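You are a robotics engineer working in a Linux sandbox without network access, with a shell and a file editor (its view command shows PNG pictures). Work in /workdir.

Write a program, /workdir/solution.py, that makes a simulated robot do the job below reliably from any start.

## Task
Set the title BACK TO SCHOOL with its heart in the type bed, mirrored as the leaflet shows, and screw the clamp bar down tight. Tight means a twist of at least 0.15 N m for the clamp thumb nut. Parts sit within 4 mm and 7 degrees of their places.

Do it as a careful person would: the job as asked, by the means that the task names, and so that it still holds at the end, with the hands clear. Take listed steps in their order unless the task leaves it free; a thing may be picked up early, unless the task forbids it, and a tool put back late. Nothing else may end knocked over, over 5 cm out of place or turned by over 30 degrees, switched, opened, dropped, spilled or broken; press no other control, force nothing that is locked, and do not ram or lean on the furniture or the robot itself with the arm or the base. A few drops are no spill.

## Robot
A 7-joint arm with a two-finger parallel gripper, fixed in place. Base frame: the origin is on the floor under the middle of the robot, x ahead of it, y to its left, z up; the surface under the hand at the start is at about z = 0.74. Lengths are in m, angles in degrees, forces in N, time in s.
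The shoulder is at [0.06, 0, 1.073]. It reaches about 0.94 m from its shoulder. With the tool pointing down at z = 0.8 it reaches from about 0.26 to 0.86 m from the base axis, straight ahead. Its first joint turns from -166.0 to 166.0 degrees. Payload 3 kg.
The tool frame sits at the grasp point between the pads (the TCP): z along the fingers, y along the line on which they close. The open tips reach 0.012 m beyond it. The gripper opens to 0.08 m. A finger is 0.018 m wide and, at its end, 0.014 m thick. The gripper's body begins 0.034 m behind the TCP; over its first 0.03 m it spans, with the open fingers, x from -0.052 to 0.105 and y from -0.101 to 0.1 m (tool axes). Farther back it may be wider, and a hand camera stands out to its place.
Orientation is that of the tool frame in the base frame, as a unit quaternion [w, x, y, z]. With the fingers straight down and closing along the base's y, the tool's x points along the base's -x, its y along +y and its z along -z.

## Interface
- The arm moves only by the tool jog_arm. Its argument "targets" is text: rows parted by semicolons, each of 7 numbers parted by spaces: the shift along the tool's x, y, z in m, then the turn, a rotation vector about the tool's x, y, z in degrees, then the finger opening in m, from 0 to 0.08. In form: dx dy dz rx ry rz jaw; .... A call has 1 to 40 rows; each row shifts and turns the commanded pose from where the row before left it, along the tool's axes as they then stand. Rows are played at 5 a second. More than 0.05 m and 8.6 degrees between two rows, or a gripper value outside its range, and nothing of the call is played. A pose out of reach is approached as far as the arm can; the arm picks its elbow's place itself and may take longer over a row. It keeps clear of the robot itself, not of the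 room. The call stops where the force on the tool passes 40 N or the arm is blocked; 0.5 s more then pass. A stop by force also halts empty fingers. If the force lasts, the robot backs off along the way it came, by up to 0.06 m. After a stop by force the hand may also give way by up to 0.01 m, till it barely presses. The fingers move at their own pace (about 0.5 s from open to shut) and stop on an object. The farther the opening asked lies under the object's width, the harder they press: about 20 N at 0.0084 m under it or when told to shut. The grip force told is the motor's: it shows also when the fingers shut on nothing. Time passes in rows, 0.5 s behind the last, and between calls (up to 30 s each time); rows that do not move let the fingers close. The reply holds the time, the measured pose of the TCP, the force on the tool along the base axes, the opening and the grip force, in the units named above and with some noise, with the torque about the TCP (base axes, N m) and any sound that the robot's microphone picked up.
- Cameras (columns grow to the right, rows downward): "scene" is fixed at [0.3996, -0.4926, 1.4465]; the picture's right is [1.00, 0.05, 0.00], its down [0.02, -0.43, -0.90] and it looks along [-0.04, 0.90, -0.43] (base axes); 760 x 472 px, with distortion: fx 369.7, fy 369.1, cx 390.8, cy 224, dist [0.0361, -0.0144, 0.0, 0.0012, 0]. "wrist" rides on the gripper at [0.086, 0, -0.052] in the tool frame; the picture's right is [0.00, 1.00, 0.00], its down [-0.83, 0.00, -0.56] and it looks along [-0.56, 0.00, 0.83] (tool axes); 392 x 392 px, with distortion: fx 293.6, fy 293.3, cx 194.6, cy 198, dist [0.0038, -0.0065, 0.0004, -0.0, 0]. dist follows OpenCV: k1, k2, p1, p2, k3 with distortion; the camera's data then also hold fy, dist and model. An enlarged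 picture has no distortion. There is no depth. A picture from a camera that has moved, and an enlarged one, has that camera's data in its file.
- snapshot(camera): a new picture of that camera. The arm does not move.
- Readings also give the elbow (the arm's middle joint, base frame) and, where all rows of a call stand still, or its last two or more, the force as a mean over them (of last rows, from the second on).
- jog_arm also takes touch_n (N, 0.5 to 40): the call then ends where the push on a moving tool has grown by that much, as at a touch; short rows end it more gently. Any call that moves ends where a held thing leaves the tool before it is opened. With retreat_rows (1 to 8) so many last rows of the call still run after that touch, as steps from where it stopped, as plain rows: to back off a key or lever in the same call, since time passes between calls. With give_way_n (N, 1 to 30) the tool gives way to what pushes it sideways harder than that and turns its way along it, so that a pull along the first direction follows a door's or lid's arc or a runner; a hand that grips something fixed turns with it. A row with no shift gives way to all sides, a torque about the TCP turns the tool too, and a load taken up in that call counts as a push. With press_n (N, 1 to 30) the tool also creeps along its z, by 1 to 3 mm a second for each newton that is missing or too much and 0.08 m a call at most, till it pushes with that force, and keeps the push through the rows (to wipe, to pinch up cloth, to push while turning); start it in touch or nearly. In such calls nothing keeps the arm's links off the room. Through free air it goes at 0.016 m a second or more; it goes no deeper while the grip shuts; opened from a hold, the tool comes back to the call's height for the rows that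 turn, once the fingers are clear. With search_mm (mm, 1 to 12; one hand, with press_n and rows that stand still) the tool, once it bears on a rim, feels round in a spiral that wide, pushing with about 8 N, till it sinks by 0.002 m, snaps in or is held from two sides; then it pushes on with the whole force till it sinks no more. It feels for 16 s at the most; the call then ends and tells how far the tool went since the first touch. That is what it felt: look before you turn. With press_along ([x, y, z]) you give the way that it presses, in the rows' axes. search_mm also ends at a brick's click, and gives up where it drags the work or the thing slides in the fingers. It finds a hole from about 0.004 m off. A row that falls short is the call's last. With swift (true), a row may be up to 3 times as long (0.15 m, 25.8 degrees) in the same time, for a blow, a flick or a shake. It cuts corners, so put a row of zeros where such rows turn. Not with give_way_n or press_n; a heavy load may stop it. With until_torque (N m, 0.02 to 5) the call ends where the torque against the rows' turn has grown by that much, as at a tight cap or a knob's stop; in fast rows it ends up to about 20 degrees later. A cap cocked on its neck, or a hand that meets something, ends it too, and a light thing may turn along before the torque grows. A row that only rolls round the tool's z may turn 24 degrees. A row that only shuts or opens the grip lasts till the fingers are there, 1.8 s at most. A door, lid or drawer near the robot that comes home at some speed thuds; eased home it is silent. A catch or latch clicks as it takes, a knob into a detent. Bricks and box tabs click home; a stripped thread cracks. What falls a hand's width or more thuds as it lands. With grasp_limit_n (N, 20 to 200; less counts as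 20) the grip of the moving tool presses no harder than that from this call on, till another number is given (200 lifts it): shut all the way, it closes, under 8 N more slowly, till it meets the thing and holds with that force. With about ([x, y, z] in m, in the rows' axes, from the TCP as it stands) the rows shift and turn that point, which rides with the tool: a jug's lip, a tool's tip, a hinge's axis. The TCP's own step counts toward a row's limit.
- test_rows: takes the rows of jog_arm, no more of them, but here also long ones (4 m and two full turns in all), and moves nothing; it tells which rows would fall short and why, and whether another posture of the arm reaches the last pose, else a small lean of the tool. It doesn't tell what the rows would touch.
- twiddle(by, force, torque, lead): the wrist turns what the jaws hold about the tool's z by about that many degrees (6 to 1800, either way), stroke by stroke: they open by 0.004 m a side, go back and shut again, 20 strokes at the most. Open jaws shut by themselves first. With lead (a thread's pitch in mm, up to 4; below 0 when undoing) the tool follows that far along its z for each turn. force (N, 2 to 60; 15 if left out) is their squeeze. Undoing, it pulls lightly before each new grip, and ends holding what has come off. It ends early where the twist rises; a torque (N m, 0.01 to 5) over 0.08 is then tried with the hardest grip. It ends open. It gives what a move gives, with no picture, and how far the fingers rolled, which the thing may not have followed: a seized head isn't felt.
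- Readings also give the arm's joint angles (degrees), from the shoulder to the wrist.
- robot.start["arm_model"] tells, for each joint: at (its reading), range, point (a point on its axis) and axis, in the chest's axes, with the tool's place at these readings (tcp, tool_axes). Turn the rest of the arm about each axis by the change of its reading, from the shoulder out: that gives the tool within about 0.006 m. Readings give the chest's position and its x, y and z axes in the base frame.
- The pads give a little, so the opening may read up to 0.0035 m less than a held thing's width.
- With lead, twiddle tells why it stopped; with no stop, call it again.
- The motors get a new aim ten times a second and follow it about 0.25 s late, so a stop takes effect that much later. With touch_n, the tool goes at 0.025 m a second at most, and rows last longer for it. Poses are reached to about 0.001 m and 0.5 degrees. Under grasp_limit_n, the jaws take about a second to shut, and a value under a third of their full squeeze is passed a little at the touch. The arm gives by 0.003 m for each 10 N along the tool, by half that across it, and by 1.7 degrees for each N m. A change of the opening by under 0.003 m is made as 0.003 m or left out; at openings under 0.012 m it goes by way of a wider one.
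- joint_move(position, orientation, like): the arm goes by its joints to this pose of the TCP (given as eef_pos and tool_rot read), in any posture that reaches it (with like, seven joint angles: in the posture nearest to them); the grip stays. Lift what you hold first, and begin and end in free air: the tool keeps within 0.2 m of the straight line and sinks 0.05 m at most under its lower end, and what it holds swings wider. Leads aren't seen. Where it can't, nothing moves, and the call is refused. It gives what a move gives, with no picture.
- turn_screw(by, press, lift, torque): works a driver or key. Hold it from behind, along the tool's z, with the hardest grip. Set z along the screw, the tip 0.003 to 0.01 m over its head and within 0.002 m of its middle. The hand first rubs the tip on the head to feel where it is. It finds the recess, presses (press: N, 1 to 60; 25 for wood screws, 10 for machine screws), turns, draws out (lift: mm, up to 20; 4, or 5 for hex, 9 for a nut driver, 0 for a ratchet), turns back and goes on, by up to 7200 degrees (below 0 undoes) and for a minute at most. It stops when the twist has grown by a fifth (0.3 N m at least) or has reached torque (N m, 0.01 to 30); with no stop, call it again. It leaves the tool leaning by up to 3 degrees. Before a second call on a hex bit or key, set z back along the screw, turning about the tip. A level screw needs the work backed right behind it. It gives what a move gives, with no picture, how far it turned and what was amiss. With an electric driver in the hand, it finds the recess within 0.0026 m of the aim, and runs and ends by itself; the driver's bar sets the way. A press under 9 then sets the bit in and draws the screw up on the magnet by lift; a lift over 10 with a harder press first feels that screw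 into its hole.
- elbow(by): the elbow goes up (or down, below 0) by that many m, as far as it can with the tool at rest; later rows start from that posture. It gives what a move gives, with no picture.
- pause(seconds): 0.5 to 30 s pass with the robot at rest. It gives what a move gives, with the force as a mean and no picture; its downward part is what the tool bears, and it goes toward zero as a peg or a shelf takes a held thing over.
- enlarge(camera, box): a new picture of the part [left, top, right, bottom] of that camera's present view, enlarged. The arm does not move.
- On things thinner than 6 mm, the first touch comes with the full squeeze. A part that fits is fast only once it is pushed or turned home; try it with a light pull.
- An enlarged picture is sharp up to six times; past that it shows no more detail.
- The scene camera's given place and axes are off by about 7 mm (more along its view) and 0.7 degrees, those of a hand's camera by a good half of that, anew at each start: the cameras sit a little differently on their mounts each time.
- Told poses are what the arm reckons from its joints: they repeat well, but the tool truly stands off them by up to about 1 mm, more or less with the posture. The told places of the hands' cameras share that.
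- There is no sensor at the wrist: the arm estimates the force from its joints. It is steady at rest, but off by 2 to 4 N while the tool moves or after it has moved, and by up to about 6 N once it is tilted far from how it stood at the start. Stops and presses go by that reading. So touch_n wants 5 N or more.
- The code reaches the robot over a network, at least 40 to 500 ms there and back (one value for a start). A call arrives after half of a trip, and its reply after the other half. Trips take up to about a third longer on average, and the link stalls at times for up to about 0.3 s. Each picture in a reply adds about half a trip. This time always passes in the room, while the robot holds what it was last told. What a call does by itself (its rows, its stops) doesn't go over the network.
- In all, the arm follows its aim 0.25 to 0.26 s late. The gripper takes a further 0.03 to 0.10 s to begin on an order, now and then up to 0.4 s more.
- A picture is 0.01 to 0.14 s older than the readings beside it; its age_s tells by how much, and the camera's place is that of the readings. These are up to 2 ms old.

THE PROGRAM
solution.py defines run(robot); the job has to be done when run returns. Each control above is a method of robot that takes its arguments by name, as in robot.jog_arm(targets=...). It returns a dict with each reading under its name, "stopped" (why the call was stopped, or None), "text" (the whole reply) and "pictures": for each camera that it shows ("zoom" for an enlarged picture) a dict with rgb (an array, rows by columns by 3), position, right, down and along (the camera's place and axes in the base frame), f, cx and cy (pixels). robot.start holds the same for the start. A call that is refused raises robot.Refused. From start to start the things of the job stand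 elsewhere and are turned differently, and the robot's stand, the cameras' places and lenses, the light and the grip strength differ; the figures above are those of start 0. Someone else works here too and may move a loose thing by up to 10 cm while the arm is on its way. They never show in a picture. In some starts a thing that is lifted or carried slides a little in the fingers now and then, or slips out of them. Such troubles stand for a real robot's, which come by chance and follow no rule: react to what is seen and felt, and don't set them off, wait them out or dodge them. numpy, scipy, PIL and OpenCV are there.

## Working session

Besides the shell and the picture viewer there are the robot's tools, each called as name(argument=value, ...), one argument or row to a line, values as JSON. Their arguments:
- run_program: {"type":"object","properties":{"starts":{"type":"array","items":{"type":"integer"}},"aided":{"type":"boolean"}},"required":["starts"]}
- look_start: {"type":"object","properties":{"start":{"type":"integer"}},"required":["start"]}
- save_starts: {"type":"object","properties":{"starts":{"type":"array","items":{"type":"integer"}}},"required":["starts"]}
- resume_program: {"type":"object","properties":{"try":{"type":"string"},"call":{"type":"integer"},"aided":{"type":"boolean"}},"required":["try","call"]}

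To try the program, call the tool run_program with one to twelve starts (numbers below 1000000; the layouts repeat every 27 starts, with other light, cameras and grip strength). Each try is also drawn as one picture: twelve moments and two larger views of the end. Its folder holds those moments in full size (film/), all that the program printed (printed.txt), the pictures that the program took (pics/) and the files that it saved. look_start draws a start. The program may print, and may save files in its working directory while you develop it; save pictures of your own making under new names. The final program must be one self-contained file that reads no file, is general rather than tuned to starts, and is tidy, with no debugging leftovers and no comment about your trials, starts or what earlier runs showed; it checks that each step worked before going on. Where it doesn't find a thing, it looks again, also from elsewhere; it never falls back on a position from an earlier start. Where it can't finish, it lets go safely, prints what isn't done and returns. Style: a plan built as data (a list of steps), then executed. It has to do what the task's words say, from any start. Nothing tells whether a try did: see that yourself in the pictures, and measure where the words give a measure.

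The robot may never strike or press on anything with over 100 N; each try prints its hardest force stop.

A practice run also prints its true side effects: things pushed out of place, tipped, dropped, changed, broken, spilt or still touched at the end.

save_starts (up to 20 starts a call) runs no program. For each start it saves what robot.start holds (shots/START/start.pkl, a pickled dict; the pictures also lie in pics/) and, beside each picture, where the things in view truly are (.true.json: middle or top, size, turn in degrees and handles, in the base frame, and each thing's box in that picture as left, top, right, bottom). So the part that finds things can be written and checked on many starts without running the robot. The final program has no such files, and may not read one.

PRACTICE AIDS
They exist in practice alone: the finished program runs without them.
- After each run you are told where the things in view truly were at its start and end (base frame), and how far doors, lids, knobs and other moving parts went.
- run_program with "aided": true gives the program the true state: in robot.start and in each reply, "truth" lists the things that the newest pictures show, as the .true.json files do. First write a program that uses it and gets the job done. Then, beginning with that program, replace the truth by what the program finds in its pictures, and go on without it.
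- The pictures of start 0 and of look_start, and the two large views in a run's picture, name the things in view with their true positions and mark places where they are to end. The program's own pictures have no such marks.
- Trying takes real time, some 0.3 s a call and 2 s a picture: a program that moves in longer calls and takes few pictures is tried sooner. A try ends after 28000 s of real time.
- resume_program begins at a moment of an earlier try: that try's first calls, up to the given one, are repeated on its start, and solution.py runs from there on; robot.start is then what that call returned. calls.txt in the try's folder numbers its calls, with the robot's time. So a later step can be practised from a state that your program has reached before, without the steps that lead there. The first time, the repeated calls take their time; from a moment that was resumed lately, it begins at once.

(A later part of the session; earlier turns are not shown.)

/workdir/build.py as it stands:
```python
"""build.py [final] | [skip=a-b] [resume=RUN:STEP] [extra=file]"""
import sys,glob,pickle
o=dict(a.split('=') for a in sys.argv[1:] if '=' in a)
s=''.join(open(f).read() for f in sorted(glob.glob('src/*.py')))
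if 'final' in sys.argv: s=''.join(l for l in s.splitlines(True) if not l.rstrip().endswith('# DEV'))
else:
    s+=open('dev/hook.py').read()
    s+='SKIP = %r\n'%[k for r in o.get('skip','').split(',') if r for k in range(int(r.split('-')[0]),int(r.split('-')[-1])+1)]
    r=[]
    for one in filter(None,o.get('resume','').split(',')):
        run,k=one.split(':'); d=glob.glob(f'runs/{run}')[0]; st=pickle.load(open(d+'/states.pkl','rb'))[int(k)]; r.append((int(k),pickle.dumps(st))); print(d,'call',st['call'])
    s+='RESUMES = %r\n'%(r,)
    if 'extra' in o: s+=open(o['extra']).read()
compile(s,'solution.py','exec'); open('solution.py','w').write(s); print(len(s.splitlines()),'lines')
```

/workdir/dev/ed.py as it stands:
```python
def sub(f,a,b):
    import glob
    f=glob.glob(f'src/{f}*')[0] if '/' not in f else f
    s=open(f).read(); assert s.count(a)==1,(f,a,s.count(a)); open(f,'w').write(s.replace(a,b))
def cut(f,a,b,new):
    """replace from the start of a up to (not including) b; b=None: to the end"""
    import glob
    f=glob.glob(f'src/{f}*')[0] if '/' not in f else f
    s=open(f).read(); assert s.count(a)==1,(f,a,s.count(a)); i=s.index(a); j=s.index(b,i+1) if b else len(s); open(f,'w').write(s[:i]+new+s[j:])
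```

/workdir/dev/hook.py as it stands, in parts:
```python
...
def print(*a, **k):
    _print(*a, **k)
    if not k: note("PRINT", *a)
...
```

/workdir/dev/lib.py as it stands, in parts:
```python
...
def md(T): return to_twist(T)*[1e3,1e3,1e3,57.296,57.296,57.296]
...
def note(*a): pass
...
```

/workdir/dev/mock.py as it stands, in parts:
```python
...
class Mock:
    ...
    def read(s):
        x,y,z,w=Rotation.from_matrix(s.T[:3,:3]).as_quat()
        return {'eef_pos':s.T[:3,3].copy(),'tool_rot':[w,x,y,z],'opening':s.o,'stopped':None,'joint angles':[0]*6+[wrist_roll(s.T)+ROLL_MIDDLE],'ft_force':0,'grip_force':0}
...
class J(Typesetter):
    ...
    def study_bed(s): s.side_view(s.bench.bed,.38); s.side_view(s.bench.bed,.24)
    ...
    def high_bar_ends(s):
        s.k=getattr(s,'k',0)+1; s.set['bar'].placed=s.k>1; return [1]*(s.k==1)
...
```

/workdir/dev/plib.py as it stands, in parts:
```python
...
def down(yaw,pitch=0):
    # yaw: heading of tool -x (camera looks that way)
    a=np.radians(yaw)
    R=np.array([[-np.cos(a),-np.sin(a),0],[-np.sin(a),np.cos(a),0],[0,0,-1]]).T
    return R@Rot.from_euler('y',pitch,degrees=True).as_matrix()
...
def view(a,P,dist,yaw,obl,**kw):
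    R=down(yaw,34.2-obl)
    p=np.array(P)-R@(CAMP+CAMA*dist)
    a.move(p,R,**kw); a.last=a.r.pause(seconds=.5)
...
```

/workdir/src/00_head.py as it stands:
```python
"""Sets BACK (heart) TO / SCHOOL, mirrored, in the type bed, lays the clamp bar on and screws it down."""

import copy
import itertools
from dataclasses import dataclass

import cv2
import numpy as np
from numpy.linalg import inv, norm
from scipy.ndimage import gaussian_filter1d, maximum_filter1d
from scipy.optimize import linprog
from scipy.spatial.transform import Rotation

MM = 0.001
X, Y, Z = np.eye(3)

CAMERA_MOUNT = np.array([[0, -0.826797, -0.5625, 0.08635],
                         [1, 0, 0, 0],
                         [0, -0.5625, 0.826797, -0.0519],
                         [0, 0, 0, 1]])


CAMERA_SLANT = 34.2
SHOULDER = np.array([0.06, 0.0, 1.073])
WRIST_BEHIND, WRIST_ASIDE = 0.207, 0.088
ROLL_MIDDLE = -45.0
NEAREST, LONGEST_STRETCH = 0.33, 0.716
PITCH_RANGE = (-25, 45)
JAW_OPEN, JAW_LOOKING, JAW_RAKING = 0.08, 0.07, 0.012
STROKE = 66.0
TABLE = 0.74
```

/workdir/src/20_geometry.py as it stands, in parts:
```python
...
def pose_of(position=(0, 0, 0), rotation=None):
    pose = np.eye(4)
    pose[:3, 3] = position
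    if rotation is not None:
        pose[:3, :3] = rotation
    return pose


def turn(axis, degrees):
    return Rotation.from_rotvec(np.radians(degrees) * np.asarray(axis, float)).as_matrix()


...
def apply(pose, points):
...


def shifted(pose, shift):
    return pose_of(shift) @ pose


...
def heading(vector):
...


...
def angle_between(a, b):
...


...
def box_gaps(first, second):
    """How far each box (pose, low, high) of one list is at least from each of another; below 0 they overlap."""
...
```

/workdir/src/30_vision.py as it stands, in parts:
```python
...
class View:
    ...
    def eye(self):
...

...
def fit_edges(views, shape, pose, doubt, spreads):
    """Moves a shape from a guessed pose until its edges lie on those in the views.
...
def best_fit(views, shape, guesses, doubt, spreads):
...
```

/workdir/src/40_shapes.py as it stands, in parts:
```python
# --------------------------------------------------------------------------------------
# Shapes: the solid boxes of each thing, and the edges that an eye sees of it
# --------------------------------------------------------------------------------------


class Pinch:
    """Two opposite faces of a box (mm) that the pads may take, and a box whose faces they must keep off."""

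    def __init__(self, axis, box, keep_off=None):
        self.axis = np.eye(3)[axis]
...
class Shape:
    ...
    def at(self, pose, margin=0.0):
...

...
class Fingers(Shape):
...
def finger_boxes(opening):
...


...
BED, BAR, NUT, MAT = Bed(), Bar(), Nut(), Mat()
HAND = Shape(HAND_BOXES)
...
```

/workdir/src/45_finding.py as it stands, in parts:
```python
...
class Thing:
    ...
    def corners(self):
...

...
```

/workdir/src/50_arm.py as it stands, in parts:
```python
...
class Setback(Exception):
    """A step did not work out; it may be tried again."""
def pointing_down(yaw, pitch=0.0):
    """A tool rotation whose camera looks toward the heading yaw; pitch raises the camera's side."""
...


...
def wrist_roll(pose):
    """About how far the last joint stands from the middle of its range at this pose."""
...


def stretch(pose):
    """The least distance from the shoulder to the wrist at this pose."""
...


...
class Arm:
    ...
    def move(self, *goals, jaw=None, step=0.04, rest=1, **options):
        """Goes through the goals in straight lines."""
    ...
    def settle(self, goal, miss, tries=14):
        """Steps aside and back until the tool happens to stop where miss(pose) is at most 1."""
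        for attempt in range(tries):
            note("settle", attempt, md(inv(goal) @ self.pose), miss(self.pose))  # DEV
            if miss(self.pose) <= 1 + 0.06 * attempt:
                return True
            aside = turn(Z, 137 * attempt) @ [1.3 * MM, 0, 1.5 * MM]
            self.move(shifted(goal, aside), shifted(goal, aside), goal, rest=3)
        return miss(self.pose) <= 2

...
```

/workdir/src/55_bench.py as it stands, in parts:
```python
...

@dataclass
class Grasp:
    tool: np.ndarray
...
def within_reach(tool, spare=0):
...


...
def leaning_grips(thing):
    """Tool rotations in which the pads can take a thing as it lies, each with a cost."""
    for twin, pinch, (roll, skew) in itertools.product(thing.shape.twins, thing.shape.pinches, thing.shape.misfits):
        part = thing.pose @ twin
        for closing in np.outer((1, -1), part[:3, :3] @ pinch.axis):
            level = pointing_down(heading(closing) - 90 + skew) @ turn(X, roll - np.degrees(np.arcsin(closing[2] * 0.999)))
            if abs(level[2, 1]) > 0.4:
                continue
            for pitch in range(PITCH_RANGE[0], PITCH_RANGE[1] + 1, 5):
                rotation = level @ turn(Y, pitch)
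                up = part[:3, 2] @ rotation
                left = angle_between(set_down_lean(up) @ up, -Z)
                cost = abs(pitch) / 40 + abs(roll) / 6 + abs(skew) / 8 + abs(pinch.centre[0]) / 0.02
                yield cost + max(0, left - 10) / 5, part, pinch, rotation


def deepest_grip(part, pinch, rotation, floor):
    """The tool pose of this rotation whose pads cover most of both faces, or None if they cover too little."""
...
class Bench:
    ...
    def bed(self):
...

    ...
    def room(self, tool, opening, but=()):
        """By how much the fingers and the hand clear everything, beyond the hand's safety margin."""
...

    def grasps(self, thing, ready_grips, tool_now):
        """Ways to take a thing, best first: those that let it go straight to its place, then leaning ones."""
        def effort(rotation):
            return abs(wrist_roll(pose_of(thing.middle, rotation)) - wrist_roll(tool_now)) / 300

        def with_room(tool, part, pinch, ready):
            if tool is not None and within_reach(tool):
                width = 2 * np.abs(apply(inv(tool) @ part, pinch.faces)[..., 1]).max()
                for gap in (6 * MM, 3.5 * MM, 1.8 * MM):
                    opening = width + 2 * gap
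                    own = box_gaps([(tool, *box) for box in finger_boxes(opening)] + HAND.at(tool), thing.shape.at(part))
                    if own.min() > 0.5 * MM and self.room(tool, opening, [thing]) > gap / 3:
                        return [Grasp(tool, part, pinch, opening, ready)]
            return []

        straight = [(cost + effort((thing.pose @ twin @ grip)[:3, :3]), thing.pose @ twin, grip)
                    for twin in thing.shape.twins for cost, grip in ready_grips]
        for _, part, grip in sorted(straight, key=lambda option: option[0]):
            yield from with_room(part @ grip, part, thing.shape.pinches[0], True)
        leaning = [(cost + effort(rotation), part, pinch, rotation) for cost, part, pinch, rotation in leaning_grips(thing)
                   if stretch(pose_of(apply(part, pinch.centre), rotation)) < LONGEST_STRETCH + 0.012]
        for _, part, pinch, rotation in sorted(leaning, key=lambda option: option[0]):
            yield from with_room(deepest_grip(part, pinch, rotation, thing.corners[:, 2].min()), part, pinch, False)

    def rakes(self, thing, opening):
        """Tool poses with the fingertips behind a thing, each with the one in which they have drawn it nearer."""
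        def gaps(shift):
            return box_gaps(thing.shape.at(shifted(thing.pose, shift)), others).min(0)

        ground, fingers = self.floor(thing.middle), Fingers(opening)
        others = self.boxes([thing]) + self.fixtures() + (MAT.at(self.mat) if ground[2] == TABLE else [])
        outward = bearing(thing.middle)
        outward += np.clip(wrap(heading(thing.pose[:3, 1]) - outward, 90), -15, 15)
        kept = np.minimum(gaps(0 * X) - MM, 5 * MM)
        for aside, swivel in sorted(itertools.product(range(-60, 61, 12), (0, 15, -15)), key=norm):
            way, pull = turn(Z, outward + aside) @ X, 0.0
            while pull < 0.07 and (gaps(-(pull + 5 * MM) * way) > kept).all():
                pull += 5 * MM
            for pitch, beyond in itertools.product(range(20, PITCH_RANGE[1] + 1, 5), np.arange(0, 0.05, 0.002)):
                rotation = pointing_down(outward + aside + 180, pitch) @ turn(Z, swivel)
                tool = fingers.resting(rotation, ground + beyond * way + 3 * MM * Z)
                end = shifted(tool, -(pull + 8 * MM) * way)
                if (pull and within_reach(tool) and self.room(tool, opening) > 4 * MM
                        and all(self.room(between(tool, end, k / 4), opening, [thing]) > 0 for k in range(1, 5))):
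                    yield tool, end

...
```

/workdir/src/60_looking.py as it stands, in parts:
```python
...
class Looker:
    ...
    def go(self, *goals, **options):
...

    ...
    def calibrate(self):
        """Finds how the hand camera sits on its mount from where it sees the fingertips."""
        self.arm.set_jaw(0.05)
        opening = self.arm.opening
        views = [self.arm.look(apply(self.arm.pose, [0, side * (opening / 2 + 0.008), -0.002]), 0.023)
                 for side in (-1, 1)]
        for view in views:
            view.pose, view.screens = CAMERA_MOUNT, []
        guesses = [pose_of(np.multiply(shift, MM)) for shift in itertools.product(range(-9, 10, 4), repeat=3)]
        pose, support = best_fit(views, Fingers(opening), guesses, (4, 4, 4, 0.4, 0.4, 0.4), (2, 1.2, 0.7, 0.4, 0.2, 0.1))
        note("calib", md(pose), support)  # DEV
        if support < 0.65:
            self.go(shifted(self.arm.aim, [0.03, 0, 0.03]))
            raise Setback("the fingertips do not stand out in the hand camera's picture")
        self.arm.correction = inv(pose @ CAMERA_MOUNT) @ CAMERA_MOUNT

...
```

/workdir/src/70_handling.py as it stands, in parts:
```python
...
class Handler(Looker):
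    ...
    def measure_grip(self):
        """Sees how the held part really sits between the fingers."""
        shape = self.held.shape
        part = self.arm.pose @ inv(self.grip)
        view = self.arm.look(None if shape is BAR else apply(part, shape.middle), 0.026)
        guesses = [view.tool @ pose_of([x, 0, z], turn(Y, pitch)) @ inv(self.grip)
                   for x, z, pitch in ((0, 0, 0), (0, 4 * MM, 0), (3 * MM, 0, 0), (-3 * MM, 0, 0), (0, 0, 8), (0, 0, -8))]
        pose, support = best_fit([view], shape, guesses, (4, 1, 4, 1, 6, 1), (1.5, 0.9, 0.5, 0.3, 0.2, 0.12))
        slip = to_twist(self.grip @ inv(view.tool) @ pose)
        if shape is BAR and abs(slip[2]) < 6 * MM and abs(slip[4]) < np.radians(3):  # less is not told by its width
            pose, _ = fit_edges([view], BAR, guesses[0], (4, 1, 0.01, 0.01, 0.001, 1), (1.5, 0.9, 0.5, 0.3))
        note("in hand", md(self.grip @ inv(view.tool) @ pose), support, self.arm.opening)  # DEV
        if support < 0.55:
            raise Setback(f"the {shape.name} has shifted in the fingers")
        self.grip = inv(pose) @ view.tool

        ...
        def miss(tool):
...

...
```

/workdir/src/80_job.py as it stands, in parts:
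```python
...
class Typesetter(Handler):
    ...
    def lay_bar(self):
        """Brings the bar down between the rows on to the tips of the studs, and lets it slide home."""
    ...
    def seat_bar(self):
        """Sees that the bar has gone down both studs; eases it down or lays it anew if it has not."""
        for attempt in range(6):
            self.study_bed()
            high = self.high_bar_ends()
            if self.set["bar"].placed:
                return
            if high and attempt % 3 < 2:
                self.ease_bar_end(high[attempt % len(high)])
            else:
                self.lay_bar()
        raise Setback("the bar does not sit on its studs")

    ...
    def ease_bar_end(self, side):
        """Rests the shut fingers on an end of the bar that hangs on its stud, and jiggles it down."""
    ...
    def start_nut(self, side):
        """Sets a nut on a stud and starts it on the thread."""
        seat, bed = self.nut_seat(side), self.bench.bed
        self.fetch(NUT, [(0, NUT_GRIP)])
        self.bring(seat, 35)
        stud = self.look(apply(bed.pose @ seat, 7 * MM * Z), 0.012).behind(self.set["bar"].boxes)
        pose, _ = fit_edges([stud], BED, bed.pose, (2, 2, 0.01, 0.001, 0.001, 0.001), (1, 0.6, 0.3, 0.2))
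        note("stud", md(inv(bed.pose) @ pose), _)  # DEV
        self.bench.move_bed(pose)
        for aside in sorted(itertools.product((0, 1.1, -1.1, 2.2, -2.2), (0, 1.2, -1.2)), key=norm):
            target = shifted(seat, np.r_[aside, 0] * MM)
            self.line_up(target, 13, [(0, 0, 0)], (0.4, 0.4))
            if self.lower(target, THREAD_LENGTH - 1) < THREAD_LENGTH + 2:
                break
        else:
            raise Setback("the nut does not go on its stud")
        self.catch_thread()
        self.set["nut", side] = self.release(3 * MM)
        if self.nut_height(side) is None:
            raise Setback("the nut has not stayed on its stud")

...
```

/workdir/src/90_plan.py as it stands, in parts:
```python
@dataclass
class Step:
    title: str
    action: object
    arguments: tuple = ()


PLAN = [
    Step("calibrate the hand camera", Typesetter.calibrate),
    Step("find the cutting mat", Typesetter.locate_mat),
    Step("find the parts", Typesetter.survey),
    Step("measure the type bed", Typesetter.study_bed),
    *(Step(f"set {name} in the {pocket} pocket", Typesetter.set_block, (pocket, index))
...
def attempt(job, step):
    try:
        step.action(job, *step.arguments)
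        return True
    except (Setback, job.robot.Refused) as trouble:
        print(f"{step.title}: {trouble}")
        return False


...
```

```bash
cd /workdir && cat > /tmp/e4.py <<'E'
exec(open('dev/ed.py').read())
cut('55','    def grasps(self','    def rakes(self','''    def grasps(self, thing, ready_grips, tool_now):
        """Ways to take a thing, best first: those that let it go straight to its place, then leaning ones."""
        def effort(rotation):
            return abs(wrist_roll(pose_of(thing.middle, rotation)) - wrist_roll(tool_now)) / 300

        def with_room(tool, part, pinch, ready):
            if tool is not None and within_reach(tool):
                width = 2 * np.abs(apply(inv(tool) @ part, pinch.faces)[..., 1]).max()
                for gap in (6 * MM, 3.5 * MM, 1.8 * MM):
                    opening = width + 2 * gap
                    hand = [(tool, *box) for box in finger_boxes(opening)] + HAND.at(tool)
                    if (box_gaps(hand, thing.shape.at(part)).min() > 0.5 * MM
                            and self.room(tool, opening, [thing]) > gap / 3):
                        return [Grasp(tool, part, pinch, opening, ready)]
            return []

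        straight = [(cost + effort((thing.pose @ twin @ grip)[:3, :3]), thing.pose @ twin, grip)
                    for twin in thing.shape.twins for cost, grip in ready_grips]
        for _, part, grip in sorted(straight, key=lambda option: option[0]):
            yield from with_room(part @ grip, part, thing.shape.pinches[0], True)
        floor = max(thing.corners[:, 2].min(), self.floor(thing.middle)[2])
        leaning = [(cost + effort(rotation), part, pinch, rotation)
                   for cost, part, pinch, rotation in leaning_grips(thing)
                   if stretch(pose_of(apply(part, pinch.centre), rotation)) < LONGEST_STRETCH + 0.012]
        for _, part, pinch, rotation in sorted(leaning, key=lambda option: option[0]):
            yield from with_room(deepest_grip(part, pinch, rotation, floor), part, pinch, False)

''')
sub('55','''            level = pointing_down(heading(closing) - 90 + skew) @ turn(X, roll - np.degrees(np.arcsin(closing[2] * 0.999)))
''','''            slope = 90 - angle_between(closing, Z)
            level = pointing_down(heading(closing) - 90 + skew) @ turn(X, roll - slope)
''')
sub('55','itertools.product(range(-60, 61, 12), (0, 15, -15))','itertools.product(range(-45, 46, 15), (0, 20, -20))')
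# plan file
cut('90','@dataclass\nclass Step','class Step:','''

# --------------------------------------------------------------------------------------
# The plan, and carrying it out
# --------------------------------------------------------------------------------------


@dataclass
''')
sub('90','''    except (Setback, job.robot.Refused) as trouble:
        print(f"{step.title}: {trouble}")
''','''    except (Setback, job.robot.Refused, ValueError, IndexError, cv2.error) as trouble:
        if not isinstance(trouble, Setback): note("TRACE", __import__("traceback").format_exc())  # DEV
        print(f"{step.title}: {trouble}")
''')
open('src/00_head.py','w').write('''"""Sets BACK (heart) TO / SCHOOL, mirrored, in the type bed, lays the clamp bar on and screws it down.

The hand camera finds every part by fitting its known shape to the picture. Each part is measured again
just before it is taken, in the fingers over the bed, and after it has been let go. PLAN, at the end of
the file, lists the steps.
"""

import copy
import itertools
from dataclasses import dataclass

import cv2
import numpy as np
from numpy.linalg import inv, norm
from scipy.ndimage import gaussian_filter1d, maximum_filter1d
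from scipy.optimize import linprog
from scipy.spatial.transform import Rotation

MM = 0.001
X, Y, Z = np.eye(3)

# --------------------------------------------------------------------------------------
# The robot (lengths in m, angles in degrees)
# --------------------------------------------------------------------------------------

CAMERA_MOUNT = np.array([[0, -0.826797, -0.5625, 0.08635],  # the hand camera's told pose in the tool frame
                         [1, 0, 0, 0],
                         [0, -0.5625, 0.826797, -0.0519],
                         [0, 0, 0, 1]])
CAMERA_SLANT = 34.2  # between its line of sight and the fingers
SHOULDER = np.array([0.06, 0.0, 1.073])
WRIST_BEHIND, WRIST_ASIDE = 0.207, 0.088  # where the wrist joint lies from the grasp point
ROLL_MIDDLE = -45.0  # the middle of the last joint's range
NEAREST = 0.33  # how near the shoulder's upright axis the tool may travel
LONGEST_STRETCH = 0.716  # from the shoulder to the wrist
PITCH_RANGE = (-25, 45)  # how far the tool may lean about the line on which the fingers close
JAW_OPEN, JAW_LOOKING, JAW_RAKING = 0.08, 0.07, 0.012
STROKE = 66.0  # how far a nut is turned in one grip
TABLE = 0.74
''')
sub('80','''        pose, _ = fit_edges([stud], BED, bed.pose, (2, 2, 0.01, 0.001, 0.001, 0.001), (1, 0.6, 0.3, 0.2))
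        note("stud", md(inv(bed.pose) @ pose), _)  # DEV
''','''        pose, _ = fit_edges([stud], BED, bed.pose, (2, 2, 0.01, 0.001, 0.001, 0.001), (1, 0.6, 0.3, 0.2))
        note("stud", md(inv(bed.pose) @ pose))  # DEV
''')
cut('80','        for attempt in range(6):\n            self.study_bed()','        raise Setback("the bar does not sit','''        for visit in range(6):
            self.study_bed()
            high = self.high_bar_ends()
            if self.set["bar"].placed:
                return
            if high and visit % 3 < 2:
                self.ease_bar_end(high[visit % len(high)])
            else:
                self.lay_bar()
''')
cut('50','        for attempt in range(tries):','        return miss(self.pose) <= 2','''        for count in range(tries):
            note("settle", count, md(inv(goal) @ self.pose), miss(self.pose))  # DEV
            if miss(self.pose) <= 1 + 0.06 * count:
                return True
            aside = turn(Z, 137 * count) @ [1.3 * MM, 0, 1.5 * MM]
            self.move(shifted(goal, aside), shifted(goal, aside), goal, rest=3)
''')
sub('60','''        pose, support = best_fit(views, Fingers(opening), guesses, (4, 4, 4, 0.4, 0.4, 0.4), (2, 1.2, 0.7, 0.4, 0.2, 0.1))
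''','''        pose, support = best_fit(views, Fingers(opening), guesses, (4, 4, 4, 0.4, 0.4, 0.4),
                                 (2, 1.2, 0.7, 0.4, 0.2, 0.1))
''')
sub('70','''        guesses = [view.tool @ pose_of([x, 0, z], turn(Y, pitch)) @ inv(self.grip)
                   for x, z, pitch in ((0, 0, 0), (0, 4 * MM, 0), (3 * MM, 0, 0), (-3 * MM, 0, 0), (0, 0, 8), (0, 0, -8))]
''','''        guesses = [view.tool @ pose_of([x * MM, 0, z * MM], turn(Y, pitch)) @ inv(self.grip)
                   for x, z, pitch in ((0, 0, 0), (0, 4, 0), (3, 0, 0), (-3, 0, 0), (0, 0, 8), (0, 0, -8))]
''')
E
python3 /tmp/e4.py; awk 'length>120 && !/# DEV/ {print FILENAME": "FNR": "length}' src/*.py; time python3 dev/mock.py; python3 build.py
```

```text
0 325 8s B B A C C K heart T T O S C H H O O L RAKE bar bar nut nut nut []
1 306 7s B B A C K heart T T T O S C C H O O L L bar nut nut []
2 274 3s B A C K heart T T O S C H O O L bar nut nut nut []
3 273 2s B A C K heart T O C H H O O L bar nut nut nut nut ['the S is nowhere to be seen']
4 242 5s A C K heart T O S C O O O L bar nut nut ['the B is nowhere to be seen', 'the H is nowhere to be seen']
5 297 8s B B A C K heart T T T O S C H O O O L bar nut nut []
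7 293 4s B A C K heart T O S S C L O O L L bar nut nut nut nut ['the H is nowhere to be seen']
8 286 3s B A A C K heart T O S S C H O O L bar nut nut nut []
9 290 4s B A C K heart T O S C C H O O L L bar bar nut nut []
10 294 8s B B A A C K K heart T O S C H O O L L bar nut nut []
11 296 6s B B A C K heart T O S C H O O O L L bar bar nut nut []
12 264 5s B A C K heart T O O S C H O O L bar nut nut []
14 266 2s B A C K heart T O S C H O O L bar bar nut nut []
15 294 8s B B A C K heart T O S S C H H O O O L bar nut nut []
17 263 3s B T C K heart T T O C H O O L bar nut nut nut ['the A is nowhere to be seen', 'the S is nowhere to be seen']
18 295 4s B A C K heart T O S C H H O O L bar bar nut nut nut nut []
20 275 3s B A C C K heart O S C H O O L L bar nut nut nut ['the T is nowhere to be seen']
21 255 0s B A C K heart T O S C H O O L bar nut nut []
22 264 5s A C K heart T O S C H H O O O L bar nut nut ['the B is nowhere to be seen']
24 304 9s B B A C K K A T O S S C H O O L L bar bar nut nut ['the heart is nowhere to be seen']
25 256 0s B A C K heart T O S C H O O L bar nut nut []
26 296 5s B B A C K K heart T O S C H O O L L bar bar nut nut []
2057 lines
real	1m53.454s
user	1m53.509s
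sys	0m0.048s
```

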